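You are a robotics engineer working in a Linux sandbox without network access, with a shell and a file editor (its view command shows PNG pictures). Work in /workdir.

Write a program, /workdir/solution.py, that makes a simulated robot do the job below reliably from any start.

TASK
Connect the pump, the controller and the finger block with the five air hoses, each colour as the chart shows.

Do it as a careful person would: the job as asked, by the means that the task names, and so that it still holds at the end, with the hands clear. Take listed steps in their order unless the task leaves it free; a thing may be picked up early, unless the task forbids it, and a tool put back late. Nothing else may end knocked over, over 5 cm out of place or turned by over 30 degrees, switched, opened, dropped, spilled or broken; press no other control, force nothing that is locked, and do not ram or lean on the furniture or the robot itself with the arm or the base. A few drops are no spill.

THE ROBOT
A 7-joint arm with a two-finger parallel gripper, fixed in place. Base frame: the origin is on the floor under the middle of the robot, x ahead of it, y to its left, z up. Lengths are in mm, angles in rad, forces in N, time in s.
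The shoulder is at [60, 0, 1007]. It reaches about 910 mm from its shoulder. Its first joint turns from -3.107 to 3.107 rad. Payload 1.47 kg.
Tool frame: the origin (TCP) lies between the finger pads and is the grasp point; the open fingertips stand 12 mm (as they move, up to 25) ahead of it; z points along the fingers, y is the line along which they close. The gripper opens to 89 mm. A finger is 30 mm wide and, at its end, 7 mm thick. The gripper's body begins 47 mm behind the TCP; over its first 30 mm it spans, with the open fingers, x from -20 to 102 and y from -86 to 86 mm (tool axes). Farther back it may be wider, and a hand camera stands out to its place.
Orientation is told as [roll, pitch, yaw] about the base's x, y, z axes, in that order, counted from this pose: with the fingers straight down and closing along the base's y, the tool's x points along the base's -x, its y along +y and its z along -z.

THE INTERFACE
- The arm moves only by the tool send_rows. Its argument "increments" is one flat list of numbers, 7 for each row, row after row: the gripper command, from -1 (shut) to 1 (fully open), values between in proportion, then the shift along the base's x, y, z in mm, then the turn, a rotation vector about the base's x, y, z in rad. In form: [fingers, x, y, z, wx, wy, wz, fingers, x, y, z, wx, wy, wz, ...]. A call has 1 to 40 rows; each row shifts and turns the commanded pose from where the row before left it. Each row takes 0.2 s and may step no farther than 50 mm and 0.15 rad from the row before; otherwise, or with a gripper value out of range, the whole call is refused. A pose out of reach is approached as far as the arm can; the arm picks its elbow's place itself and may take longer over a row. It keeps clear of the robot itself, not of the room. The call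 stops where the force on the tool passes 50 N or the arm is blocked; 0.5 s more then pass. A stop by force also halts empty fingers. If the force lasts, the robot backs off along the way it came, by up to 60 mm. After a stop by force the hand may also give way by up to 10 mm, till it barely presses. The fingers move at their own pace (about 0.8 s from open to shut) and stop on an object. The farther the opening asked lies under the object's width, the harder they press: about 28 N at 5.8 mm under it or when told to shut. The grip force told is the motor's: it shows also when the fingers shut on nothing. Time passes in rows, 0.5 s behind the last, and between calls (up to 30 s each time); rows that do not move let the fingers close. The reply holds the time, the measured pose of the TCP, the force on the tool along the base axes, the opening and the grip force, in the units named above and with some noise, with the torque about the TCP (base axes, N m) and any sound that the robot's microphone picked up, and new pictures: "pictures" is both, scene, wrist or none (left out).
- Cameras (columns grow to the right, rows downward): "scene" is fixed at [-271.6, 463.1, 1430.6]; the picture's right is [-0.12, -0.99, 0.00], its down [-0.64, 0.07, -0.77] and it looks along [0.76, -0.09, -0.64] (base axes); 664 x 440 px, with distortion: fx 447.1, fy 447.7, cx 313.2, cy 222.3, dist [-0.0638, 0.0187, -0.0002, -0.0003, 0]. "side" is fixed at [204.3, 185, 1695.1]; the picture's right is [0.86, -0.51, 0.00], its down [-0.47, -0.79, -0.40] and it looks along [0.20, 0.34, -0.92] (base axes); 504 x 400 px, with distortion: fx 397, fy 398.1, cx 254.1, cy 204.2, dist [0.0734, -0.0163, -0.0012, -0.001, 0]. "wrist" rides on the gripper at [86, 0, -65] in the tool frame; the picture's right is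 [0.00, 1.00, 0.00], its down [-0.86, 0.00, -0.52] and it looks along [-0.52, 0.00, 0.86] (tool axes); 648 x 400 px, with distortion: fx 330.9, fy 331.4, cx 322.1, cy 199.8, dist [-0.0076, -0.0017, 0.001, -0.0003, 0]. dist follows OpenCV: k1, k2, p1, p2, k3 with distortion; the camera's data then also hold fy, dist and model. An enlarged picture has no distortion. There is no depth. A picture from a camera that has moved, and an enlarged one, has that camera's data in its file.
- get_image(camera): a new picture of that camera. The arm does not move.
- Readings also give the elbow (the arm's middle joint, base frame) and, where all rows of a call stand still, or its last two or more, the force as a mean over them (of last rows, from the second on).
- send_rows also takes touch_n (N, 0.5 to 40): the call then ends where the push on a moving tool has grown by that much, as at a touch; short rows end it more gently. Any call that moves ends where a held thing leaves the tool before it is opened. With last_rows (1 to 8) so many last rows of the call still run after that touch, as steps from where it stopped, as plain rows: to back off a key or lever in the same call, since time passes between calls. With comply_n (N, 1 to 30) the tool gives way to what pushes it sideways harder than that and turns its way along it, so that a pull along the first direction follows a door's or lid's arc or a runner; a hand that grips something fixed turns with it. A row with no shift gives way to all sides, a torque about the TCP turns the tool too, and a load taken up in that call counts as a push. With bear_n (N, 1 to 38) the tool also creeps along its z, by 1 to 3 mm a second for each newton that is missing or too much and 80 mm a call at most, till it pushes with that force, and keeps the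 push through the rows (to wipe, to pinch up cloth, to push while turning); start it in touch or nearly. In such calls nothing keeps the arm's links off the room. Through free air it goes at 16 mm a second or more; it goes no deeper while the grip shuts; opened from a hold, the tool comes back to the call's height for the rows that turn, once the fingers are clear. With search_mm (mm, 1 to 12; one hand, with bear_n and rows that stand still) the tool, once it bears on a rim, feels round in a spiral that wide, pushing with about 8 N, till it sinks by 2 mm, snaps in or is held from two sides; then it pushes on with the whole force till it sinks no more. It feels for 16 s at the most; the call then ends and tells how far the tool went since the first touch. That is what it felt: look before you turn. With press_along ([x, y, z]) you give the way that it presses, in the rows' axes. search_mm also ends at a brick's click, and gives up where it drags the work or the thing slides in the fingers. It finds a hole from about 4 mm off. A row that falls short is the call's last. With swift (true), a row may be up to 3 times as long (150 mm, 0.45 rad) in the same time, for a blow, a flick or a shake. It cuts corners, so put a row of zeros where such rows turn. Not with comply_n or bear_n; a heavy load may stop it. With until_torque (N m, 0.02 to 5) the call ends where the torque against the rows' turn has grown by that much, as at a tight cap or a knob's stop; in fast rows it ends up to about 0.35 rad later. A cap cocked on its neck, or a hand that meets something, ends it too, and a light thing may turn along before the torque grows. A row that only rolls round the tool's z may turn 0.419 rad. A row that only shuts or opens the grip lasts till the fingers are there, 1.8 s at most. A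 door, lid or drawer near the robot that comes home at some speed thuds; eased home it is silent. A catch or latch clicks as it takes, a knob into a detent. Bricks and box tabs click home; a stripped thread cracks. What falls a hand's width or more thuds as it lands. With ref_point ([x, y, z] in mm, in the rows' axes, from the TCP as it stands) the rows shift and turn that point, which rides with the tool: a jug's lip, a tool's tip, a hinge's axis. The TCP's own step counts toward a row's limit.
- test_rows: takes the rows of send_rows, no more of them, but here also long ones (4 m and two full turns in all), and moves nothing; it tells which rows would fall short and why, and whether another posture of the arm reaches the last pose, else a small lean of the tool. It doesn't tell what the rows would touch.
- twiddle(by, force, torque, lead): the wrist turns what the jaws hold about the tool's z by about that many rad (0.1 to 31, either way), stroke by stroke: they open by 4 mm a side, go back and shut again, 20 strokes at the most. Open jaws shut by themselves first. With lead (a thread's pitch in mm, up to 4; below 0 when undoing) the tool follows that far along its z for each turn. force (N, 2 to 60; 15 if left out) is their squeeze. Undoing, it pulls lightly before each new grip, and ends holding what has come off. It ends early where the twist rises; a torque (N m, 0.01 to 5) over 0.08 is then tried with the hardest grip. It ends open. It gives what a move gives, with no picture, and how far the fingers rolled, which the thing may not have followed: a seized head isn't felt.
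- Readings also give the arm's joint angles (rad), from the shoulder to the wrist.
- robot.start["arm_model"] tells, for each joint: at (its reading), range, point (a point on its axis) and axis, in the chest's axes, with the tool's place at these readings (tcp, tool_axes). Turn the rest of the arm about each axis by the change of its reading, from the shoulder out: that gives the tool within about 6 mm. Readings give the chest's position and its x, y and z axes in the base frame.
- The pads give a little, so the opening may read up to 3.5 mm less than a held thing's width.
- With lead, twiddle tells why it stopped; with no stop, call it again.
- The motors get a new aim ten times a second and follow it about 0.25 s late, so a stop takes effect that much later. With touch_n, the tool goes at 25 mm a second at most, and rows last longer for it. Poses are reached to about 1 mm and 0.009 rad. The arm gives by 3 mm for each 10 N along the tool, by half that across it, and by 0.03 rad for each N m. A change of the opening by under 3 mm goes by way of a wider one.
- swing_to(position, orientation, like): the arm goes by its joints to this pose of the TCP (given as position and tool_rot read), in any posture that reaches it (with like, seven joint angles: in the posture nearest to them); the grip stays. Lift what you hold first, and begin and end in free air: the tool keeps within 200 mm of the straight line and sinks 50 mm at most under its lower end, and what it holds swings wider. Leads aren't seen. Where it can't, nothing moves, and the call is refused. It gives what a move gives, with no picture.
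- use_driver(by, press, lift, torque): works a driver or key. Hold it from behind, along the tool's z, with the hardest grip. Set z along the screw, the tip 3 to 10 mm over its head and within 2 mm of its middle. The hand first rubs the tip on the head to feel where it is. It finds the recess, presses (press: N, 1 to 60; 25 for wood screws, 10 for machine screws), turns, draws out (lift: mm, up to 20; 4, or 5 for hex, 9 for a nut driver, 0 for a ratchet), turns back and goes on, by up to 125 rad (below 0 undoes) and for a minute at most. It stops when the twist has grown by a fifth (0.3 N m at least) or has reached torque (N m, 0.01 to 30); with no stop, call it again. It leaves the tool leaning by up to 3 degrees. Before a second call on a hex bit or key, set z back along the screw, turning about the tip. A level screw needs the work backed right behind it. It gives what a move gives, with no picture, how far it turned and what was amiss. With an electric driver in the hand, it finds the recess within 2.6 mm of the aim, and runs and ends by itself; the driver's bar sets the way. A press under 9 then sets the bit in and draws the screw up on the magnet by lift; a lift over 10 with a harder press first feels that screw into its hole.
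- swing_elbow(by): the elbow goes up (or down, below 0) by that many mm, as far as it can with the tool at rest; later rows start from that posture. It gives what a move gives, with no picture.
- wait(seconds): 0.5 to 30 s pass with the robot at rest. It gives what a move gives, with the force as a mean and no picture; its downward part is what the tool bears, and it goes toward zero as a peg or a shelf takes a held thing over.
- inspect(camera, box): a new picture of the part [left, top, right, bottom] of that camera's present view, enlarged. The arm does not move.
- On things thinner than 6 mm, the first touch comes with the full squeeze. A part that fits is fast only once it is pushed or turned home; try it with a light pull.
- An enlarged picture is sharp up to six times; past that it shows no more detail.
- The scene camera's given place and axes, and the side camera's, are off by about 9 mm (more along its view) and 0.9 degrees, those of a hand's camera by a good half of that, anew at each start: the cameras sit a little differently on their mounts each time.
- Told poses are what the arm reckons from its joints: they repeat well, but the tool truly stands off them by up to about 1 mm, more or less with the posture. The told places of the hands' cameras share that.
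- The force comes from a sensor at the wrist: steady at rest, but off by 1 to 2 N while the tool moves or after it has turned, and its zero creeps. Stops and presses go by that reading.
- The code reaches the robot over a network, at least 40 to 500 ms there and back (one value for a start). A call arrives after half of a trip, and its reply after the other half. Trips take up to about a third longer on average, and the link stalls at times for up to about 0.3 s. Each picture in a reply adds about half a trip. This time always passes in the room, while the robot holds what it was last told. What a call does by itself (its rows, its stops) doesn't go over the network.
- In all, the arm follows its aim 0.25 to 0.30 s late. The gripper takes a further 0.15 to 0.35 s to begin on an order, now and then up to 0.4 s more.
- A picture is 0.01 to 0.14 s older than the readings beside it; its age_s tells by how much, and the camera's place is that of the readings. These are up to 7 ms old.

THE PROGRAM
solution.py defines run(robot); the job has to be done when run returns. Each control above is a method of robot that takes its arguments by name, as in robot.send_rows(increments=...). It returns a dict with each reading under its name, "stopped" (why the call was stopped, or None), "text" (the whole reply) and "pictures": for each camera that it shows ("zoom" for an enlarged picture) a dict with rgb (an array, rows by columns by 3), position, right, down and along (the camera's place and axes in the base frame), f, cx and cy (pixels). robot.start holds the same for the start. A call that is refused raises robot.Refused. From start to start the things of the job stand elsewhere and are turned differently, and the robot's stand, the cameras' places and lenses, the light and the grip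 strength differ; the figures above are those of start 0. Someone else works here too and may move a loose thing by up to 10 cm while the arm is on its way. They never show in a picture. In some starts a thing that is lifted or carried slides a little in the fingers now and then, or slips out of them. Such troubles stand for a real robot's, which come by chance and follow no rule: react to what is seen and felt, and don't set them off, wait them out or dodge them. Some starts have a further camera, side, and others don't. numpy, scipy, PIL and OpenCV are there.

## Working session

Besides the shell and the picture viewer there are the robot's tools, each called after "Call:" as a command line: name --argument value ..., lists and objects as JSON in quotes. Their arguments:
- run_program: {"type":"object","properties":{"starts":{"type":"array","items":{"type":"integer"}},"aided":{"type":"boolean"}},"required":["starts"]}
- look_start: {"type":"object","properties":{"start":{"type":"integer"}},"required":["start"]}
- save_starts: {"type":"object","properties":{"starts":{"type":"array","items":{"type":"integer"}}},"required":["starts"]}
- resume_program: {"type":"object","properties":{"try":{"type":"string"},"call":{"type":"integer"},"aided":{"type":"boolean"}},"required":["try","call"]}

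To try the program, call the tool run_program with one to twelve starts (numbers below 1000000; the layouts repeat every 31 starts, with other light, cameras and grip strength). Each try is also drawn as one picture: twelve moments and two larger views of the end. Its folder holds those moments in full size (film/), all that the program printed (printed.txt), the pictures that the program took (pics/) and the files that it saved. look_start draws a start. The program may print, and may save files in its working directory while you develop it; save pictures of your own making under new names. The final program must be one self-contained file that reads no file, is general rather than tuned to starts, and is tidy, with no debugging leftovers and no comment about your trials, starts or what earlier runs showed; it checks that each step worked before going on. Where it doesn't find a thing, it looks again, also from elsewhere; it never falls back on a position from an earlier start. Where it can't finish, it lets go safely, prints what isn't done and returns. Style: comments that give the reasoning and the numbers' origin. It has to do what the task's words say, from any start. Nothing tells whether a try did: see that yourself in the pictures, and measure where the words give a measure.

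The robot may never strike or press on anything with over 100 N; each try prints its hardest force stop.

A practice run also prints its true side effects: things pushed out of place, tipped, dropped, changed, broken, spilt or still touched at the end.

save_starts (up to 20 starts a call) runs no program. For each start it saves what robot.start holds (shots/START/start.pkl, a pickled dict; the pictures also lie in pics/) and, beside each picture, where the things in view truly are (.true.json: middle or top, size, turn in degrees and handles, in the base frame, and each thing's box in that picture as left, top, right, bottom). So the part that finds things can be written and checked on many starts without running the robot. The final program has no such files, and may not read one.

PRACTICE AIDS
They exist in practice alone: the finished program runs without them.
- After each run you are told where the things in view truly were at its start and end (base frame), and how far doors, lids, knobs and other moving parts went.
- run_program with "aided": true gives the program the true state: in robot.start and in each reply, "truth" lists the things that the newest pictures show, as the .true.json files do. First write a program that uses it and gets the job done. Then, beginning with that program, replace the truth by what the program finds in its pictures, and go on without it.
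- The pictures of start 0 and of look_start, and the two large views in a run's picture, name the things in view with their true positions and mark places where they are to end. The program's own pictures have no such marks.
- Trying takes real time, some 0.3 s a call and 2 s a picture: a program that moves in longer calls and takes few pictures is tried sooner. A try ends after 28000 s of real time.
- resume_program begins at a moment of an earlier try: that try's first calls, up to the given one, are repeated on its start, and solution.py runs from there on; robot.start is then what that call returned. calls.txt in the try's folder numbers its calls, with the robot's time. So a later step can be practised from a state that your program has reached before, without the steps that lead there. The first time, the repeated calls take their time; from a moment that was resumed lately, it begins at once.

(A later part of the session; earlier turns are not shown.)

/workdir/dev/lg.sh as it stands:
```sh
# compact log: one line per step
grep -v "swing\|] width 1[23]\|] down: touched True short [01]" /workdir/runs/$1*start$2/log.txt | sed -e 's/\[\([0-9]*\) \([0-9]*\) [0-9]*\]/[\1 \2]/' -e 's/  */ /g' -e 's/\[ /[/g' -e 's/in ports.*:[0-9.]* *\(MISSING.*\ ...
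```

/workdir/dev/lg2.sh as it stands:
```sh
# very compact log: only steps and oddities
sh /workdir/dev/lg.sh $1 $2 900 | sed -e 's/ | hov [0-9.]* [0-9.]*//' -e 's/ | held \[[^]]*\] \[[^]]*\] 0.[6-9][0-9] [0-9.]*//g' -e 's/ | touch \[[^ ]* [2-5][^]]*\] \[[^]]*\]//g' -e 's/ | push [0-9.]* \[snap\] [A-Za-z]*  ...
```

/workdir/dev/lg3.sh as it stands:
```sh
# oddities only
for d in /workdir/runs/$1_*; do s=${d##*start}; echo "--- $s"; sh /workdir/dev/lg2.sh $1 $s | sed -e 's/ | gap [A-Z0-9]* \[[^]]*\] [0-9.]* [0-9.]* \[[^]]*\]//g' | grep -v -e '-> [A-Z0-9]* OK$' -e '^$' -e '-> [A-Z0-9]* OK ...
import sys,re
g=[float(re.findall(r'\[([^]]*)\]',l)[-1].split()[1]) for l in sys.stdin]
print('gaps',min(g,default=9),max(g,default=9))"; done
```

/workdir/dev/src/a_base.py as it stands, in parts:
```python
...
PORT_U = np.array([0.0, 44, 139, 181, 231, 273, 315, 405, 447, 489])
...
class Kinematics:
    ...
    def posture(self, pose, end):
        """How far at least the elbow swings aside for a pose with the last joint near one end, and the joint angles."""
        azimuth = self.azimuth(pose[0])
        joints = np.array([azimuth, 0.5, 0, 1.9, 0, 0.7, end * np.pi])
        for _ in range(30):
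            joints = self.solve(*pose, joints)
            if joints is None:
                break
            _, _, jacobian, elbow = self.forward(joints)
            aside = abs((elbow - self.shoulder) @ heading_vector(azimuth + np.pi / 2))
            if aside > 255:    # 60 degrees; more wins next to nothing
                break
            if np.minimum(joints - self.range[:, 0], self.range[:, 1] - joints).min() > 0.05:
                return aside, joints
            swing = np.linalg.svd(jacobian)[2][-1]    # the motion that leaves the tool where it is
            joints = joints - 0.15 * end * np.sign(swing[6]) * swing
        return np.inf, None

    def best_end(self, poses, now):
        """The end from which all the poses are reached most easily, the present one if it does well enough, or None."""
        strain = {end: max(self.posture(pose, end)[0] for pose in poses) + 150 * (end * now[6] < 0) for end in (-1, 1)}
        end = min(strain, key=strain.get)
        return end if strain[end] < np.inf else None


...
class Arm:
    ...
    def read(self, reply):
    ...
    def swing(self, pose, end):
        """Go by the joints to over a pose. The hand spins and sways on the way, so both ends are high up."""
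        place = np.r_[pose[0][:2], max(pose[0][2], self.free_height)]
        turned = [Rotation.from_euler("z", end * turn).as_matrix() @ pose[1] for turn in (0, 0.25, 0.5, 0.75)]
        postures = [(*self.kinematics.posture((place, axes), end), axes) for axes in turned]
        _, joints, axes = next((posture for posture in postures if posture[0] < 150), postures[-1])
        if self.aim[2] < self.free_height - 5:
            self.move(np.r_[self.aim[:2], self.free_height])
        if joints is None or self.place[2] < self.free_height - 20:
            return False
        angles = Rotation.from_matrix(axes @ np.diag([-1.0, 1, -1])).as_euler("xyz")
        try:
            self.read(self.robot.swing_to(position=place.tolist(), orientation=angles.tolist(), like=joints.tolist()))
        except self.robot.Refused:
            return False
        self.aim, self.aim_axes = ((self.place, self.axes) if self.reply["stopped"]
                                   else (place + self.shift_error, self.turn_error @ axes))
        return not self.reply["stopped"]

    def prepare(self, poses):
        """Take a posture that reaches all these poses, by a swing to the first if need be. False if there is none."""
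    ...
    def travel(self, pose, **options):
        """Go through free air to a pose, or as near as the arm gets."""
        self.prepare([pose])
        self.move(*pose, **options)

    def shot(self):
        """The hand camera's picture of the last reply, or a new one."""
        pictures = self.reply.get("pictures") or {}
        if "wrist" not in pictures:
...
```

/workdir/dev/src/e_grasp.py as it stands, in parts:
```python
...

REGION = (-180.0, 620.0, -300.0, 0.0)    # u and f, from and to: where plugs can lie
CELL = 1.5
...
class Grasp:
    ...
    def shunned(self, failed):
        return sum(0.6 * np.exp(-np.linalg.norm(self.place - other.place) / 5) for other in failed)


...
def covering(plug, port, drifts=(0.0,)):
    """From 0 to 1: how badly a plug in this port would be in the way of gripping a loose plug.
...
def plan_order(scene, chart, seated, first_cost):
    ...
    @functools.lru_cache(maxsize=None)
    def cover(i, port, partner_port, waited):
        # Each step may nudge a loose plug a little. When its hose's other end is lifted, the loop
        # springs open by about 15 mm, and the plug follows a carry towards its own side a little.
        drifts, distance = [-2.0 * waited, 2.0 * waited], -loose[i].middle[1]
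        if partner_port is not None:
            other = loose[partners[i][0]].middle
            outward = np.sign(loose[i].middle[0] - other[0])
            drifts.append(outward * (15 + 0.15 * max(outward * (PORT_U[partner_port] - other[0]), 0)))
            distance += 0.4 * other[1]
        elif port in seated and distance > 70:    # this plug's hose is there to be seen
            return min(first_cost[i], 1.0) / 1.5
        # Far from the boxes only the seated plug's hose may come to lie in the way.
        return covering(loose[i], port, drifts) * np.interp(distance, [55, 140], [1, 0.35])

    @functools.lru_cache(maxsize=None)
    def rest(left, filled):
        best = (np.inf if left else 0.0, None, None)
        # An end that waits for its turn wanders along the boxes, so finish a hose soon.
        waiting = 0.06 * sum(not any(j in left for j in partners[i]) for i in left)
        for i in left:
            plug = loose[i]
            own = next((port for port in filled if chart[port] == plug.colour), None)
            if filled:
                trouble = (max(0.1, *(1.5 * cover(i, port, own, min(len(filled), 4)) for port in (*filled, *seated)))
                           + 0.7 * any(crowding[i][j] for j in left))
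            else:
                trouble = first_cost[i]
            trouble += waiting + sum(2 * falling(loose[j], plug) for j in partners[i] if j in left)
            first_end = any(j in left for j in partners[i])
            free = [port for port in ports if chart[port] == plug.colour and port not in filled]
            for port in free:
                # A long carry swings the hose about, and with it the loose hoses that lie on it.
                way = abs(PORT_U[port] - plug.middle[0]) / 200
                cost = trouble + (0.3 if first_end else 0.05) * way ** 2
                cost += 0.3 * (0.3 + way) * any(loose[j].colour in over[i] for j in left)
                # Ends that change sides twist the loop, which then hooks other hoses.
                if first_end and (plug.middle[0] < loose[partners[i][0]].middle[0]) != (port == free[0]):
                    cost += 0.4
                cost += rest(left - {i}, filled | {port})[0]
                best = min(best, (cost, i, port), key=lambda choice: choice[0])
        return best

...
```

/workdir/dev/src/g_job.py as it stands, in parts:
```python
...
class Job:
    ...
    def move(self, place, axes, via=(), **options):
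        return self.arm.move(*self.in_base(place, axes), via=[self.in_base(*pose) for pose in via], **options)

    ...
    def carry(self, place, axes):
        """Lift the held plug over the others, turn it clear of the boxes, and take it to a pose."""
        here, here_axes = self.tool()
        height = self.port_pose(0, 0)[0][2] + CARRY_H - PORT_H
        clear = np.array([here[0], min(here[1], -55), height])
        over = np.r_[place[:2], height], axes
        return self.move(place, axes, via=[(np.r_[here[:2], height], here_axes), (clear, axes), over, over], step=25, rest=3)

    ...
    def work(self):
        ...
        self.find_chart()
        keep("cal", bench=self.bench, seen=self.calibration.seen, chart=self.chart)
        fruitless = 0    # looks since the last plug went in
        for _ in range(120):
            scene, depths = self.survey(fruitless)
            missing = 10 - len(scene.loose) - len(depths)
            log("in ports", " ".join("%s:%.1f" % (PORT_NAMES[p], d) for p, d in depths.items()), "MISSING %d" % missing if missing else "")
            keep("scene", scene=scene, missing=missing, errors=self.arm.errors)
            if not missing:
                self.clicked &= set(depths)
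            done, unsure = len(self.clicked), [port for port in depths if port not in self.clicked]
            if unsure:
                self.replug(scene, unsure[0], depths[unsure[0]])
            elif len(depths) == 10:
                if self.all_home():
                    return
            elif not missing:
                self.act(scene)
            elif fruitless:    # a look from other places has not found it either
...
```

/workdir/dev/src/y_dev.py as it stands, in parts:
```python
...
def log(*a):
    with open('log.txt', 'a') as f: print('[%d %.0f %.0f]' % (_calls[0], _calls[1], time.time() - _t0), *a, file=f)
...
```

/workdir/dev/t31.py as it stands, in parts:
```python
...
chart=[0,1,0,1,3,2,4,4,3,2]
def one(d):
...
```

View /workdir/dev/v/a.png

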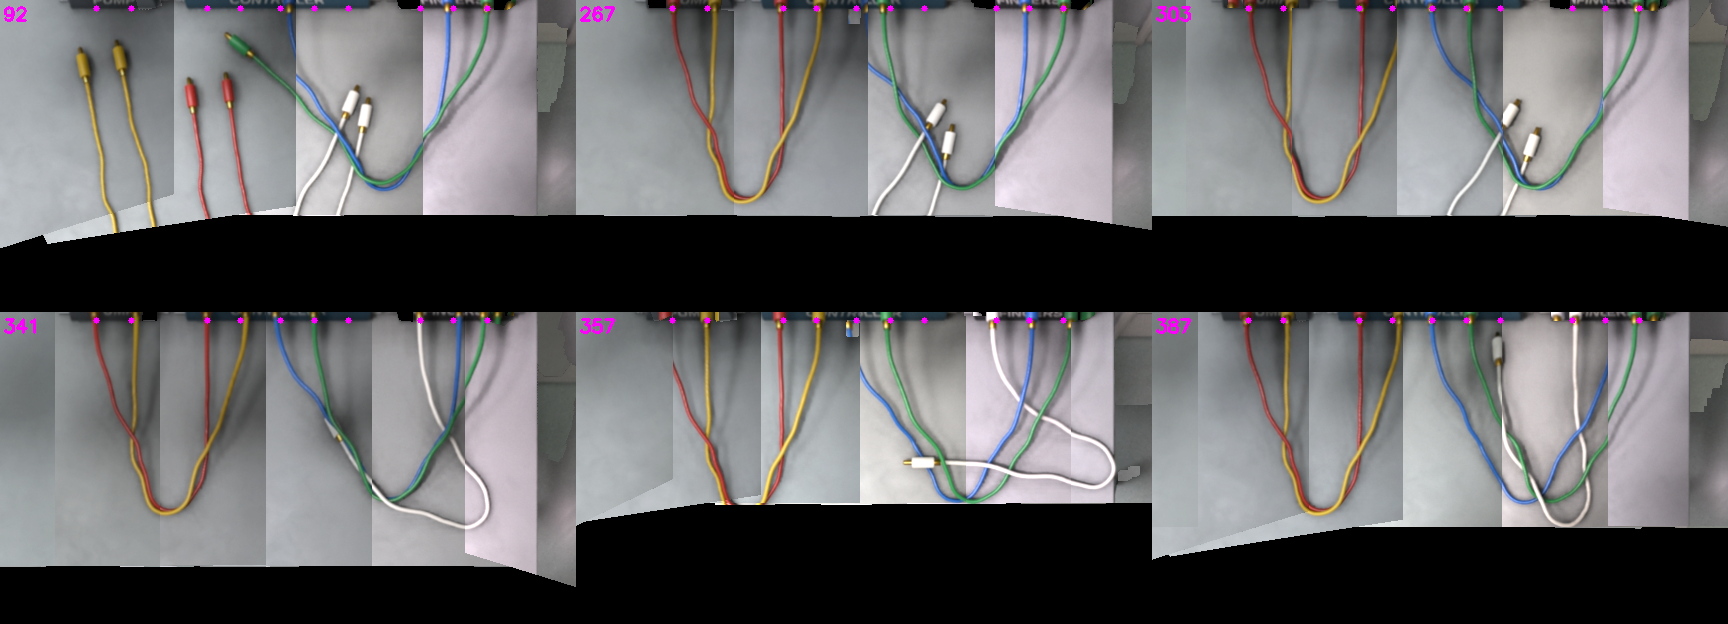

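```bash
cd /workdir && sed -n '/197 543/,/219 610/p' runs/023_start110/log.txt | grep "hover\|down"; python3 - <<'E'
import glob,re,numpy as np
a=[]
for f in glob.glob('runs/0[12]*/log.txt'):
    for m in re.finditer(r'hover \[([^]]*)\] (\S+) score (\S+) (\S+)',open(f).read()):
        a.append([*map(float,m[1].split()),float(m[2]),float(m[3]),float(m[4])])
a=np.array(a); print(len(a), np.percentile(np.abs(a[:,:2]),[50,90,99,100],axis=0), np.percentile(abs(a[:,3]),[50,90,99,100]))
E
sed -n '40,52p' runs/023_start105/replies.txt | cut -c1-200
```

```text
[198 551 796] hover [0. 0. 0.] 0.0 score 0.73 0.81
[200 558 806] down: touched True short 4.4 bite 5.5 [-1.3 -0.4  4.4]
[210 589 851] hover [0.4 0.  0. ] -0.03 score 0.76 0.80
[212 595 863] down: touched True short 4.9 bite 6.3 [0.1 0.7 4.9]
338 [[0.2   0.3  ]
 [0.7   1.   ]
 [1.526 3.752]
 [2.2   5.2  ]] [0.   0.02 0.03 0.04]
40 send_rows 3 {'pictures': 'none'} [107.8, [378.2, 313.1, 768.7], [-0.002, -0.208, 1.449], [-0.1, 0.3, 0.1], 12.8, [2.993, -0.367, -2.327, 2.463, -0.387, 0.297, 2.67], None, None]
41 send_rows 18 {'pictures': 'none'} [110.0, [376.8, 312.0, 840.7], [0.0, -0.206, 1.03], [-0.2, 0.3, 0.1], 0.0, [2.632, -0.056, -1.874, 2.498, 0.005, 0.429, 2.859], None, 'stopped in row 8: the held t
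42 send_rows 2 {'pictures': 'none'} [111.7, [376.8, 312.0, 840.7], [0.0, -0.206, 1.03], [-0.2, 0.3, 0.1], 22.0, [2.632, -0.056, -1.874, 2.498, 0.005, 0.429, 2.859], None, None]
43 send_rows 2 {'pictures': 'none'} [112.8, [377.0, 311.7, 865.3], [0.0, -0.206, 1.03], [-0.4, 0.3, -0.1], 22.0, [2.642, 0.133, -1.869, 2.466, 0.351, 0.539, 2.608], None, None]
44 send_rows 2 {'pictures': 'none'} [113.9, [377.1, 311.5, 946.3], [-0.002, -0.207, 1.031], [-0.3, 0.4, -0.1], 22.0, [2.726, 0.433, -2.049, 2.339, 0.595, 0.892, 2.431], None, None]
45 swing_to 0 {'position': [537.5747205863623, 88.30814931228616, 950.3158829325306], 'orientation': [0.0, 0.19999999999999996, 0.7852492345913098], 'like': [0.15148997762382452, 0.1999401128139381, 0
46 send_rows 2 {'pictures': 'wrist'} [119.4, [538.1, 88.0, 950.3], [-0.002, 0.204, 0.789], [-1.4, 0.4, 0.8], 88.7, [0.171, 0.202, 0.066, 1.815, -0.126, 1.3, 2.635], None, None]
47 send_rows 4 {'pictures': 'wrist'} [121.0, [444.4, 180.9, 950.9], [-0.002, 0.203, 0.789], [-1.3, 0.3, 0.5], 88.7, [0.3, 0.021, 0.175, 2.039, -0.072, 1.278, 2.855], None, None]
48 send_rows 4 {'pictures': 'wrist'} [123.0, [351.1, 274.1, 950.6], [-0.004, 0.199, 0.784], [-1.5, 0.0, 0.6], 88.7, [-0.202, -0.094, 0.937, 2.122, 0.065, 1.276, 3.056], None, None]
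49 send_rows 4 {'pictures': 'wrist'} [124.5, [261.5, 365.2, 950.5], [-0.004, 0.199, 0.938], [-1.2, 0.0, 0.5], 88.7, [-0.567, -0.255, 1.531, 2.053, 0.26, 1.314, 3.047], None, None]
50 swing_to 0 {'position': [172.35143949571008, 455.76075497945385, 950.3158829325306], 'orientation': [0.0, 0.19999999999999996, 1.0852492345913098], 'like': [2.4451227812190006, 0.5320444293024229, 
51 send_rows 2 {'pictures': 'wrist'} [130.2, [172.7, 455.4, 950.4], [-0.002, 0.203, 1.086], [-1.1, 0.0, 0.9], 88.7, [2.435, 0.515, -1.346, 1.827, 0.499, 1.436, 2.993], None, None]
52 send_rows 4 {'pictures': 'wrist'} [132.0, [83.8, 546.8, 950.3], [-0.004, 0.204, 1.234], [-0.9, -0.1, 1.1], 88.7, [2.253, 0.707, -1.091, 1.442, 0.606, 1.573, 3.051], None, None]
```

```bash
cd /workdir && python3 - <<'E'
def sub(p,*pairs):
    s=open(p).read()
    for a,b in pairs:
        assert s.count(a)==1,(p,a,s.count(a)); s=s.replace(a,b)
    open(p,'w').write(s)
sub('dev/src/a_base.py',
("""            if aside > 255:    # 60 degrees; more wins next to nothing
""","""            # More than 60 degrees wins next to nothing, and farther back the elbow meets the robot's stand.
            if aside > 255 or elbow[0] < self.shoulder[0] - 140:
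"""),
("""        if self.aim[2] < self.free_height - 5:
            self.move(np.r_[self.aim[:2], self.free_height])
""","""        for turn in (0, 0.5 * np.sign(self.joints[6])):    # a wrist at its end can keep the arm from rising
            if self.aim[2] < self.free_height - 5:
                self.move(np.r_[self.aim[:2], self.free_height], Rotation.from_euler("z", turn).as_matrix() @ self.aim_axes)
"""),
("""        self.prepare([pose])
        self.move(*pose, **options)
""","""        self.prepare([pose])
        if not self.move(*pose, **options) and not self.reply["stopped"]:    # the straight way may be a dead end
            end = self.kinematics.best_end([pose], self.joints)
            if end and self.swing(pose, end):
                self.move(*pose, **options)
"""))
sub('dev/src/g_job.py',
('''turn it clear of the boxes, and take it to a pose."""''','''draw it back from the boxes, and take it to a pose."""'''),
("(clear, axes), over, over]","(clear, here_axes), over, over]"),
("""            if not missing:
                self.clicked &= set(depths)
""","""            # A plug that does not show in its port has come out, if its colour has one plug too many otherwise.
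            count = collections.Counter([plug.colour for plug in scene.loose] + [self.chart[port] for port in {*depths, *self.clicked}])
            self.clicked = {port for port in self.clicked if port in depths or count[self.chart[port]] <= 2}
"""))
sub('dev/src/e_grasp.py',
("REGION = (-180.0,","REGION = (-240.0,"),
("""        return sum(0.6 * np.exp(-np.linalg.norm(self.place - other.place) / 5) for other in failed)
""",'''        """The cost of being like a grasp that failed, and a little for being near one."""
        distances = np.array([np.linalg.norm(self.place - other.place) for other in failed])
        return np.sum(0.4 * np.exp(-distances / 5) + 0.25 * np.exp(-(distances / 25) ** 2))
'''),
("    def cover(i, port, partner_port, waited):","    def cover(i, port, partner_port, far_port, waited):"),
("        elif port in seated and distance > 70:","        elif port in seated and (far_port is None or far_port in seated) and distance > 70:"),
("""        # Far from the boxes only the seated plug's hose may come to lie in the way.
        return covering(loose[i], port, drifts) * np.interp(distance, [55, 140], [1, 0.35])
""","""        # Far from the boxes only the seated plug's hose may come to lie in the way. With its far
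        # end in a port too, it lies in a V whose tip is 220 mm from the boxes.
        bend = 0 if far_port is None else np.interp(distance, [50, 220], [0, 0.5]) * (PORT_U[far_port] - PORT_U[port])
        return covering(loose[i], port, np.array(drifts) - bend) * np.interp(distance, [55, 140], [1, 0.5 if bend else 0.35])
"""),
("""        for i in left:
            plug = loose[i]
""","""        taken = {*filled, *seated}
        far = {port: next((other for other in taken - {port} if chart[other] == chart[port]), None) for port in taken}
        for i in left:
            plug = loose[i]
"""),
("cover(i, port, own, min(len(filled), 4)) for port in (*filled, *seated)))","cover(i, port, own, far[port], min(len(filled), 4)) for port in taken))"))
E
sh dev/mk.sh; cat dev/t17.py | head -30; echo runs/023_start110 > dev/resume.txt; echo "[0,1,2,4,5,6,7,8,9]" > dev/clicked.txt
```

```text
from sc import *
import vis,time
ch=chart_of('010'); ims=[]
for r,n in [(a.split(':')[0],int(a.split(':')[1])) for a in sys.argv[1:]]:
    S=sights_of(r,n); t0=time.time()
    dp={p:depth_in_port(S,ch[p],p) for p in range(10)}; seated=[p for p in dp if dp[p] is not None]
    sc=Scene(S,ch,seated); t1=time.time()
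    gs=[(barrel_grasps(sc,p)+[None])[0] for p in sc.loose]
    ends=sc.lost_ends()+[p for p,g in zip(sc.loose,gs) if not g or g.cost>1]; t2=time.time()
    dr=[best_drag(sc,e,ch,(),[],0) for e in ends]; t3=time.time()
    p,port=plan_order(sc,ch,seated,[min(g.cost,5) if g else 5 for g in gs])
    print(n,COLOURS[p.colour],p.middle,PORT_NAMES[port],[d and (round(d[0],2),d[1].target,d[2]) for d in dr],np.diff([t0,t1,t2,t3,time.time()]))
    paths=[d[1].target+np.linspace(0,1,30)[:,None]*d[2] for d in dr if d]
    for e,d in zip(ends,dr):
        if d: paths.append(after_drag(e,e.middle+270*unit(sc.trace_hose(e,220)[-1]-e.middle),d[1].target,d[2]).along(np.arange(-22,23,2.)))
    ims.append(vis.draw(G,sc,[d[1] for d in dr if d],1.15,paths))
mont(ims,2,'v/a.png')
```

Call:
resume_program --try "023_start110" --call 268

```text
start 110: the program ran to its end; ended at 827 s after 50 calls; force stops 0; side effects: none; picture: runs/024_start110/film.png
truly, at the start (base frame, mm): red air hose middle [182.0, 466.0, 743.0]; red hose plug middle [301.0, 537.0, 746.0], turned -64.0 degrees; red hose plug middle [314.0, 497.0, 746.0], turned -70.0 degrees; yellow air hose middle [126.0, 420.0, 747.0]; yellow hose plug middle [148.0, 549.0, 746.0], turned -178.0 degrees; yellow hose plug middle [126.0, 560.0, 747.0], turned 173.0 degrees; blue air hose middle [403.0, 190.0, 743.0]; blue hose plug middle [488.0, 299.0, 746.0], turned -48.0 degrees; blue hose plug middle [519.0, 265.0, 746.0], turned -48.0 degrees; green air hose middle [200.0, 375.0, 745.0]; green hose plug middle [328.0, 424.0, 746.0], turned -78.0 degrees; green hose plug middle [338.0, 385.0, 746.0], turned -77.0 degrees; white air hose middle [348.0, 291.0, 743.0]; white hose plug middle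 [430.0, 402.0, 746.0], turned -46.0 degrees; white hose plug middle [462.0, 368.0, 746.0], turned -46.0 degrees; finger core middle [-61.0, 653.0, 767.0], turned -45.0 degrees
truly, at the end (base frame, mm): red air hose middle [213.0, 473.0, 761.0]; red hose plug middle [241.0, 626.0, 784.0], turned -45.0 degrees; red hose plug middle [339.0, 528.0, 785.0], turned -45.0 degrees; yellow air hose middle [228.0, 469.0, 769.0]; yellow hose plug middle [272.0, 595.0, 785.0], turned 135.0 degrees; yellow hose plug middle [369.0, 498.0, 785.0], turned 134.0 degrees; blue air hose middle [401.0, 291.0, 767.0]; blue hose plug middle [405.0, 462.0, 785.0], turned -44.0 degrees; blue hose plug middle [557.0, 310.0, 785.0], turned -45.0 degrees; green air hose middle [414.0, 277.0, 768.0]; green hose plug middle [434.0, 433.0, 785.0], turned -45.0 degrees; green hose plug middle [587.0, 280.0, 785.0], turned -46.0 degrees; white air hose middle [409.0, 279.0, 762.0]; white hose plug middle [527.0, 340.0, 785.0], turned -45.0 degrees; white hose plug middle [464.0, 403.0, 784.0], turned -45.0 degrees; vent riser middle [20.0, 727.0, 775.0], turned -45.0 degrees
All ten plugs are in their ports.
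```

```bash
cd /workdir && grep -v " gap " runs/024_start110/log.txt | cut -c1-170 | head -50
```

```text
[2 737 751] TEXT out of reach, approached as far as the arm can: row 1 (row 1: the arm would meet the robot's body; short by 36.0 mm and 0.07 rad)
[3 738 751] TEXT out of reach, approached as far as the arm can: row 1 (row 1: the arm would meet the robot's body; short by 36.0 mm and 0.0 rad)
[5 742 754] swing [ 2.19  0.85 -1.29  1.42  0.78  1.66  2.97]
[9 751 764] in ports AIR:11.0 VAC:10.0 P:12.5 1:12.5 2:12.5 3:11.0 A:11.5 B:12.5 C:13.0 
[9 751 764] y-167,-58,43°:0.10
[9 751 764] == yellow -167 -> V
[10 757 769] hover [ 0.1 -1.2  0. ] -0.02 score 0.72 0.83
[12 764 772] down: touched False short 0.2 bite 7.0 [-0.  -0.1  0.2]
[13 766 774] width 12.8
[15 772 787] held [ 1.75  1.07 -2.55] [-0.    -0.061  0.001] 0.85 port [-0.2   0.    0.25] 0.89
[19 780 807] aligned [-0.2 -4.3 -0.1] level -0.15 touch [-0.1  3.7 -0.4] [-0.9 -2.3  0.6]
[20 783 812] push: depth 12.7 [ -0.2 -12.    4. ] ['snap'] False
[21 786 814] pull 5.8 N, back 0.1
[28 799 827] in ports AIR:11.0 VAC:10.5 P:12.0 V:12.0 1:11.5 2:12.0 3:11.0 A:12.0 B:12.0 C:12.5 
[50 827 856] end
```

Call:
run_program --starts '[113,114,115,116,117,118]'

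```text
start 113: the program ran to its end; ended at 651 s after 292 calls; force stops 0; side effects: none; picture: runs/025_start113/film.png
truly, at the start (base frame, mm): red air hose middle [186.0, 457.0, 743.0]; red hose plug middle [252.0, 577.0, 746.0], turned -38.0 degrees; red hose plug middle [288.0, 549.0, 746.0], turned -38.0 degrees; yellow air hose middle [80.0, 628.0, 743.0]; yellow hose plug middle [191.0, 710.0, 746.0], turned -63.0 degrees; yellow hose plug middle [211.0, 668.0, 746.0], turned -63.0 degrees; blue air hose middle [475.0, 220.0, 743.0]; blue hose plug middle [485.0, 357.0, 746.0], turned -14.0 degrees; blue hose plug middle [530.0, 346.0, 746.0], turned -14.0 degrees; green air hose middle [253.0, 418.0, 747.0]; green hose plug middle [328.0, 524.0, 746.0], turned -34.0 degrees; green hose plug middle [366.0, 499.0, 746.0], turned -34.0 degrees; white air hose middle [260.0, 326.0, 743.0]; white hose plug middle [330.0, 444.0, 746.0], turned -40.0 degrees; white hose plug middle [365.0, 414.0, 746.0], turned -40.0 degrees
truly, at the end (base frame, mm): red air hose middle [199.0, 554.0, 762.0]; red hose plug middle [241.0, 697.0, 785.0], turned -45.0 degrees; red hose plug middle [340.0, 598.0, 785.0], turned -45.0 degrees; yellow air hose middle [230.0, 522.0, 764.0]; yellow hose plug middle [272.0, 665.0, 785.0], turned -45.0 degrees; yellow hose plug middle [369.0, 569.0, 785.0], turned -45.0 degrees; blue air hose middle [410.0, 358.0, 763.0]; blue hose plug middle [405.0, 533.0, 784.0], turned -45.0 degrees; blue hose plug middle [557.0, 381.0, 785.0], turned -45.0 degrees; green air hose middle [429.0, 365.0, 771.0]; green hose plug middle [587.0, 351.0, 785.0], turned -46.0 degrees; green hose plug middle [434.0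, 503.0, 785.0], turned -44.0 degrees; white air hose middle [403.0, 347.0, 761.0]; white hose plug middle [464.0, 474.0, 784.0], turned -45.0 degrees; white hose plug middle [527.0, 410.0, 785.0], turned -45.0 degrees; vent riser middle [20.0, 798.0, 775.0], turned -45.0 degrees
All ten plugs are in their ports.

start 114: the program ran to its end; ended at 2293 s after 788 calls; force stops 0; side effects: green hose a is still touched; picture: runs/025_start114/film.png
truly, at the start (base frame, mm): red air hose middle [326.0, -6.0, 745.0]; red hose plug middle [461.0, 55.0, 752.0], turned -75.0 degrees; red hose plug middle [457.0, -29.0, 747.0], turned -81.0 degrees; yellow air hose middle [394.0, 69.0, 743.0]; yellow hose plug middle [527.0, 100.0, 746.0], turned -84.0 degrees; yellow hose plug middle [532.0, 55.0, 746.0], turned -84.0 degrees; blue air hose middle [356.0, -299.0, 743.0]; blue hose plug middle [471.0, -223.0, 746.0], turned -66.0 degrees; blue hose plug middle [490.0, -265.0, 746.0], turned -66.0 degrees; green air hose middle [395.0, -18.0, 746.0]; green hose plug middle [533.0, 7.0, 746.0], turned -86.0 degrees; green hose plug middle [527.0, -62.0, 746.0], turned -101.0 degrees; white air hose middle [415.0, -93.0, 748.0]; white hose plug middle [550.0, -114.0, 746.0], turned -105.0 degrees; white hose plug middle [540.0, -146.0, 747.0], turned -106.0 degrees; vent riser middle [478.0, 450.0, 775.0], turned -90.0 degrees
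truly, at the end (base frame, mm): red air hose middle [460.0, 94.0, 766.0]; red hose plug middle [563.0, 222.0, 785.0], turned -88.0 degrees; red hose plug middle [561.0, 84.0, 785.0], turned -91.0 degrees; yellow air hose middle [439.0, 120.0, 760.0]; yellow hose plug middle [563.0, 178.0, 785.0], turned -90.0 degrees; yellow hose plug middle [561.0, 42.0, 785.0], turned -92.0 degrees; blue air hose middle [445.0, -141.0, 767.0]; blue hose plug middle [563.0, -9.0, 785.0], turned -89.0 degrees; blue hose plug middle [563.0, -225.0, 785.0], turned -91.0 degrees; green air hose middle [441.0, -153.0, 778.0]; green hose plug middle [530.0, -267.0, 787.0], turned -110.0 degrees; green hose plug middle [562.0, -51.0, 785.0], turned -89.0 degrees; white air hose middle [456.0, -78.0, 764.0]; white hose plug middle [563.0, -92.0, 785.0], turned -92.0 degrees; white hose plug middle [563.0, -182.0, 785.0], turned -92.0 degrees; hose chart middle [813.0, -56.0, 956.0], turned -94.0 degrees
dev cap

start 115: the program ran to its end; ended at 645 s after 309 calls; force stops 0; side effects: none; picture: runs/025_start115/film.png
truly, at the start (base frame, mm): red air hose middle [347.0, 134.0, 743.0]; red hose plug middle [479.0, 96.0, 746.0], turned -115.0 degrees; red hose plug middle [460.0, 55.0, 746.0], turned -115.0 degrees; yellow air hose middle [321.0, 226.0, 743.0]; yellow hose plug middle [458.0, 221.0, 746.0], turned -102.0 degrees; yellow hose plug middle [449.0, 176.0, 746.0], turned -102.0 degrees; blue air hose middle [298.0, -210.0, 743.0]; blue hose plug middle [433.0, -185.0, 746.0], turned -89.0 degrees; blue hose plug middle [433.0, -231.0, 746.0], turned -89.0 degrees; green air hose middle [418.0, 13.0, 750.0]; green hose plug middle [541.0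, 71.0, 746.0], turned -111.0 degrees; green hose plug middle [525.0, 27.0, 746.0], turned -111.0 degrees; white air hose middle [385.0, -68.0, 743.0]; white hose plug middle [521.0, -87.0, 746.0], turned -107.0 degrees; white hose plug middle [507.0, -131.0, 746.0], turned -107.0 degrees; hose chart middle [773.0, -86.0, 956.0], turned -87.0 degrees
truly, at the end (base frame, mm): red air hose middle [442.0, 152.0, 766.0]; red hose plug middle [563.0, 83.0, 785.0], turned -90.0 degrees; red hose plug middle [563.0, 222.0, 784.0], turned -90.0 degrees; yellow air hose middle [432.0, 109.0, 761.0]; yellow hose plug middle [563.0, 178.0, 785.0], turned -90.0 degrees; yellow hose plug middle [563.0, 41.0, 784.0], turned -91.0 degrees; blue air hose middle [441.0, -106.0, 774.0]; blue hose plug middle [563.0, -9.0, 785.0], turned -89.0 degrees; blue hose plug middle [563.0, -225.0, 785.0], turned -89.0 degrees; green air hose middle [452.0, -187.0, 770.0]; green hose plug middle [563.0, -51.0, 785.0], turned -90.0 degrees; green hose plug middle [563.0, -266.0, 785.0], turned -91.0 degrees; white air hose middle [431.0, -148.0, 760.0]; white hose plug middle [563.0, -93.0, 784.0], turned -90.0 degrees; white hose plug middle [563.0, -183.0, 784.0], turned -90.0 degrees; vent riser middle [478.0, 450.0, 775.0], turned -90.0 degrees
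All ten plugs are in their ports.

start 116: the program ran to its end; ended at 793 s after 358 calls; force stops 0; side effects: none; picture: runs/025_start116/film.png
truly, at the start (base frame, mm): red air hose middle [212.0, 405.0, 744.0]; red hose plug middle [333.0, 468.0, 746.0], turned -72.0 degrees; red hose plug middle [349.0, 424.0, 746.0], turned -71.0 degrees; yellow air hose middle [214.0, 418.0, 746.0]; yellow hose plug middle [231.0, 553.0, 746.0], turned -16.0 degrees; yellow hose plug middle [274.0, 542.0, 747.0], turned -23.0 degrees; blue air hose middle [471.0, 186.0, 743.0]; blue hose plug middle [565.0, 287.0, 746.0], turned -53.0 degrees; blue hose plug middle [593.0, 250.0, 746.0], turned -53.0 degrees; green air hose middle [325.0, 347.0, 743.0]; green hose plug middle [435.0, 430.0, 746.0], turned -63.0 degrees; green hose plug middle [456.0, 389.0, 746.0], turned -63.0 degrees; white air hose middle [408.0, 248.0, 743.0]; white hose plug middle [492.0, 356.0, 746.0], turned -47.0 degrees; white hose plug middle [523.0, 322.0, 746.0], turned -47.0 degrees
truly, at the end (base frame, mm): red air hose middle [275.0, 491.0, 765.0]; red hose plug middle [312.0, 625.0, 785.0], turned -43.0 degrees; red hose plug middle [410.0, 528.0, 785.0], turned -46.0 degrees; yellow air hose middle [296.0, 457.0, 762.0]; yellow hose plug middle [343.0, 595.0, 785.0], turned -45.0 degrees; yellow hose plug middle [440.0, 498.0, 785.0], turned -46.0 degrees; blue air hose middle [520.0, 292.0, 779.0]; blue hose plug middle [476.0, 462.0, 785.0], turned -43.0 degrees; blue hose plug middle [628.0, 310.0, 785.0], turned -45.0 degrees; green air hose middle [490.0, 273.0, 767.0]; green hose plug middle [505.0, 433.0, 785.0], turned -45.0 degrees; green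 hose plug middle [657.0, 280.0, 785.0], turned -46.0 degrees; white air hose middle [466.0, 285.0, 760.0]; white hose plug middle [535.0, 403.0, 784.0], turned -45.0 degrees; white hose plug middle [598.0, 340.0, 785.0], turned -46.0 degrees; hose chart middle [652.0, 608.0, 956.0], turned -46.0 degrees
All ten plugs are in their ports.

start 117: the program ran to its end; ended at 557 s after 246 calls; force stops 0; side effects: none; picture: runs/025_start117/film.png
truly, at the start (base frame, mm): red air hose middle [273.0, 420.0, 743.0]; red hose plug middle [362.0, 525.0, 746.0], turned -50.0 degrees; red hose plug middle [392.0, 489.0, 746.0], turned -50.0 degrees; yellow air hose middle [149.0, 404.0, 743.0]; yellow hose plug middle [239.0, 508.0, 746.0], turned -50.0 degrees; yellow hose plug middle [268.0, 473.0, 746.0], turned -50.0 degrees; blue air hose middle [496.0, 171.0, 743.0]; blue hose plug middle [594.0, 268.0, 746.0], turned -55.0 degrees; blue hose plug middle [620.0, 231.0, 746.0], turned -55.0 degrees; green air hose middle [376.0, 333.0, 743.0]; green hose plug middle [439.0, 454.0, 746.0], turned -36.0 degrees; green hose plug middle [477.0, 428.0, 746.0], turned -36.0 degrees; white air hose middle [434.0, 288.0, 743.0]; white hose plug middle [508.0, 404.0, 746.0], turned -43.0 degrees; white hose plug middle [541.0, 372.0, 746.0], turned -43.0 degrees; hose chart middle [672.0, 629.0, 956.0], turned -47.0 degrees
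truly, at the end (base frame, mm): red air hose middle [275.0, 491.0, 764.0]; red hose plug middle [410.0, 528.0, 785.0], turned -45.0 degrees; red hose plug middle [312.0, 626.0, 785.0], turned -44.0 degrees; yellow air hose middle [298.0, 454.0, 762.0]; yellow hose plug middle [343.0, 595.0, 784.0], turned -45.0 degrees; yellow hose plug middle [440.0, 498.0, 785.0], turned -45.0 degrees; blue air hose middle [473.0, 291.0, 765.0]; blue hose plug middle [475.0, 462.0, 785.0], turned -44.0 degrees; blue hose plug middle [628.0, 310.0, 784.0], turned -45.0 degrees; green air hose middle [485.0, 277.0, 766.0]; green hose plug middle [505.0, 433.0, 784.0], turned -45.0 degrees; green hose plug middle [658.0, 280.0, 785.0], turned -45.0 degrees; white air hose middle [472.0, 278.0, 760.0]; white hose plug middle [535.0, 403.0, 785.0], turned -45.0 degrees; white hose plug middle [598.0, 340.0, 785.0], turned -45.0 degrees; vent riser middle [91.0, 727.0, 775.0], turned -45.0 degrees
All ten plugs are in their ports.

start 118: the program ran to its end; ended at 716 s after 302 calls; force stops 0; side effects: none; picture: runs/025_start118/film.png
truly, at the start (base frame, mm): red air hose middle [207.0, 517.0, 743.0]; red hose plug middle [330.0, 578.0, 746.0], turned -73.0 degrees; red hose plug middle [343.0, 534.0, 746.0], turned -73.0 degrees; yellow air hose middle [136.0, 592.0, 743.0]; yellow hose plug middle [253.0, 664.0, 746.0], turned -68.0 degrees; yellow hose plug middle [270.0, 621.0, 746.0], turned -68.0 degrees; blue air hose middle [469.0, 305.0, 743.0]; blue hose plug middle [572.0, 396.0, 746.0], turned -58.0 degrees; blue hose plug middle [597.0, 357.0, 746.0], turned -58.0 degrees; green air hose middle [312.0, 400.0, 743.0]; green hose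 plug middle [385.0, 517.0, 746.0], turned -41.0 degrees; green hose plug middle [419.0, 486.0, 746.0], turned -41.0 degrees; white air hose middle [363.0, 323.0, 743.0]; white hose plug middle [455.0, 425.0, 746.0], turned -51.0 degrees; white hose plug middle [484.0, 389.0, 746.0], turned -51.0 degrees; finger core middle [10.0, 724.0, 767.0], turned -45.0 degrees
truly, at the end (base frame, mm): red air hose middle [279.0, 546.0, 762.0]; red hose plug middle [312.0, 697.0, 785.0], turned -45.0 degrees; red hose plug middle [410.0, 598.0, 785.0], turned -45.0 degrees; yellow air hose middle [290.0, 535.0, 763.0]; yellow hose plug middle [343.0, 666.0, 785.0], turned -45.0 degrees; yellow hose plug middle [440.0, 569.0, 785.0], turned -45.0 degrees; blue air hose middle [464.0, 369.0, 763.0]; blue hose plug middle [475.0, 533.0, 784.0], turned -45.0 degrees; blue hose plug middle [628.0, 381.0, 785.0], turned -46.0 degrees; green air hose middle [493.0, 338.0, 768.0]; green hose plug middle [504.0, 503.0, 785.0], turned -44.0 degrees; green hose plug middle [658.0, 351.0, 785.0], turned -45.0 degrees; white air hose middle [481.0, 341.0, 761.0]; white hose plug middle [535.0, 474.0, 785.0], turned -45.0 degrees; white hose plug middle [598.0, 410.0, 785.0], turned -45.0 degrees; hose chart middle [671.0, 628.0, 956.0], turned -52.0 degrees
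All ten plugs are in their ports.
```

```bash
cd /workdir && sed -i 's#sh /workdir/dev/lg2.sh $1 $s | sed -e .s/ | gap.*g. | grep -v -e#sh /workdir/dev/lg2.sh $1 $s | sed -e "s/ | gap .*//" | grep -v -e#' dev/lg3.sh; sh dev/lg3.sh 025
```

```text
--- 113
[12 25] == park blue 412 -> [365. -79. 6.] 0.0 | TEXT row 2 (row 2: joint 7 at its end (1 is at the shoulder); short by 30.0 mm and 0.07 rad)
[28 72] == white 287 -> A | STOP stopped in row 8: the held thing left the tool | TEXT row 1 (row 1: joint 7 at its end (1 is at the shoulder); short by 14.0 mm and 0.035 rad)
[42 112] == white 288 -> A OK | ports MISSING 1
[68 184] == white 249 -> 3 | short 9.0 bite 7.0 [0.6 -0.1 9. ] | TEXT row 2 (row 2: the arm is stretched; short by 29.0 mm and 0.0 rad)
[118 314] == blue 362 -> 1 | touch [-0.3 0.6 -0.7] [0. -0.7 -0.1] | touch [0.3 0.4 1.8] [-0.4 0.5 0.3] OK
gaps -0.7 0.08
--- 114
[34 94] == red 163 -> AIR | short 1.1 bite 7.0 [0.2 -0.1 1.1] OK
[115 327] == park green 227 -> [100. -45. 6.] -0.0 | ports MISSING 1
[130 374] == drag green by [-23. -19. 0.] at [151. -75. 39.] cost 0.89 | short 1.5 bite 7.0 [-0. 1.3 1.5] | width 4.0 | ports MISSING 1
[146 424] == drag white by [-30. -1. 0.] at [229. -52. 6.] cost 1.23 | width 4.3 | ports MISSING 1
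[164 479] == green 290 -> 2 | touch [0.1 1.7 -0.3] [-0.6 -0.6 1.1] OK | ports MISSING 1 | ports MISSING 1
[190 551] == drag green by [-19. -23. 0.] at [145. -67. 39.] cost 0.67 | width 6.5 | ports MISSING 1
[203 591] == blue 445 -> 1 OK | ports MISSING 1 | ports MISSING 1
[229 661] == blue 484 -> B OK | ports MISSING 1 | ports MISSING 1
[259 742] == drag white by [-100. -3. 0.] at [199. -59. 6.] cost 1.68 | width 4.3 | ports MISSING 1
[297 853] == drag green by [-17. -24. 0.] at [143. -65. 39.] cost 0.99 | short 4.2 bite 7.0 [0.3 1. 4.2] | width 2.5 | ports MISSING 1
[312 895] == drag white by [-74. -30. 0.] at [192. -60. 6.] cost 1.55 | blocked on the way down [190.7 -60.5 42.5] | ports MISSING 1
[322 928] == drag green by [-22. -20. 0.] at [155. -79. 32.] cost 1.12 | width 4.3 | ports MISSING 1
[338 972] == drag white by [-80. -4. 0.] at [192. -65. 6.] cost 1.73 | width 4.3 | ports MISSING 1
[356 1023] == drag green by [-22. -20. 0.] at [157. -83. 32.] cost 1.01 | width 5.0 | ports MISSING 1
[373 1072] == drag white by [-100. -4. 0.] at [195. -63. 10.] cost 2.00 | width 4.3 | ports MISSING 1
[390 1126] == drag green by [9. -100. 0.] at [135. -59. 39.] cost 1.61 | short 6.1 bite 7.0 [0.7 0. 6.1] | ports MISSING 1
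[401 1157] == drag white by [25. -97. 0.] at [197. -64. 2.] cost 3.09 | width 4.3 | ports MISSING 1
[420 1210] == drag green by [-144. -40. 0.] at [156. -86. 32.] cost 2.14 | width 5.8 | ports MISSING 1
[436 1257] == white 302 -> 3 OK | ports MISSING 1 | ports MISSING 1
[464 1333] == drag green by [-100. -75. 0.] at [184. -119. 19.] cost 1.74 | width 4.0 | ports MISSING 1 | ports MISSING 1
[489 1410] == drag green by [-30. -4. 0.] at [143. -110. 19.] cost 0.55 | short -1.0 bite 7.0 [0.8 0.6 -1. ] | width 4.7 | ports MISSING 1 | ports MISSING 1
[513 1477] == drag green by [-111. -58. 0.] at [130. -119. 19.] cost 1.45 | width 4.0 | HEARD thud
[531 1531] == green -59 -> C | slid -0.537989140472964 4.574665030306546 | ports MISSING 1
[548 1585] == drag green by [19. -98. 0.] at [453. -88. 14.] cost 1.34 | ports MISSING 1 | ports MISSING 1
[569 1649] == drag green by [-91. -40. 0.] at [391. -116. 25.] cost 1.18 | width 3.6 | ports MISSING 1
[592 1722] == green 364 -> C-0.30 | held [2.14 1.01 12.45] [-0. -0.312 0.017] 0.47 0.95 | slid 0.102015835284222 2.9877925605129487 | ports MISSING 1 | ports MISSING 1
[615 1785] == drag green by [-14. -99. 0.] at [380. -113. 25.] cost 1.50 | width 4.0
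[631 1832] == green 439 -> C | held [7.48 0.95 -2.52] [-0. 0.332 -0.03 ] 0.41 0.93 | slid -0.5414322738392381 12.286862155967302
[648 1880] == green 464 -> C | slid -0.5937977552688285 4.393423009451915 | ports MISSING 1
[672 1950] == green 460 -> C | short 1.3 bite 7.0 [-0.2 0.8 1.3] | slid -0.5873907773187836 -0.17037156887743876
[692 2009] == green 462 -> C | slid -0.5895907458656597 0.13878504464240216
[709 2057] == green 467 -> C | slid -0.5995801154885155 4.078783836813756
[729 2112] == green 461 -> C | slid -0.6001905926444255 -1.7097819781142594 | ports MISSING 1
[747 2164] == drag green by [-105. -68. 0.] at [368. -155. 19.] cost 1.39 | width 4.0
[764 2219] == green 380 -> C | slid -0.6313806446287856 5.53646697187731
[783 2274] == green 458 -> C | end
gaps 9 9
--- 115
[57 135] == drag blue by [27. -122. 0.] at [377. -91. 2.] cost 0.93 | width 4.4 | HEARD thud
[153 371] == park yellow 46 -> [80. -101. 6.] -0.0
[226 534] == red 230 -> P | push 4.7 [] True OK
[272 601] == press AIR 0.5674555665494505
gaps -0.99 0.2
--- 116
[30 73] == park blue 419 -> [345. -73. 6.] -0.0
[45 118] == park green 269 -> [370. -127. 6.] -0.0
[158 391] == park red 168 -> [140. -153. 6.] -0.0
[173 429] == yellow 34 -> V | STOP stopped in row 15: the held thing left the tool
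[207 511] == park yellow -17 -> [-40. -118. 6.] 0.0
[222 549] == red 121 -> AIR OK | ports MISSING 1 | ports MISSING 1
[247 602] == drag red by [-116. -45. 0.] at [150. -186. 2.] cost 0.99 | width 4.3
[323 749] == press B 0.9769113949927845
gaps -0.89 0.06
--- 117
[50 123] == park blue 452 -> [370. -65. 6.] -0.0
gaps -0.55 0.1
--- 118
[51 131] == park green 197 -> [190. -90. 6.] 0.0 | TEXT row 5 (row 5: joint 7 at its end (1 is at the shoulder); short by 13.0 mm and 0.017 rad)
[106 274] == white 279 -> 3 | STOP stopped in row 7: the held thing left the tool | TEXT row 1 (row 1: joint 7 at its end (1 is at the shoulder); short by 4.0 mm and 0.0 rad)
[120 308] == park white 254 -> [310. -56. 6.] 0.0 | TEXT row 1 (row 1: joint 7 at its end (1 is at the shoulder); short by 29.0 mm and 0.052 rad)
[135 351] == white 305 -> 3 | STOP stopped in row 8: the held thing left the tool | TEXT row 1 (row 1: joint 7 at its end (1 is at the shoulder); short by 20.0 mm and 0.07 rad)
[168 435] == green 194 -> 2 | STOP stopped in row 9: the held thing left the tool | TEXT row 1 (row 1: joint 7 at its end (1 is at the shoulder); short by 4.0 mm and 0.0 rad)
gaps -0.64 0.22
```

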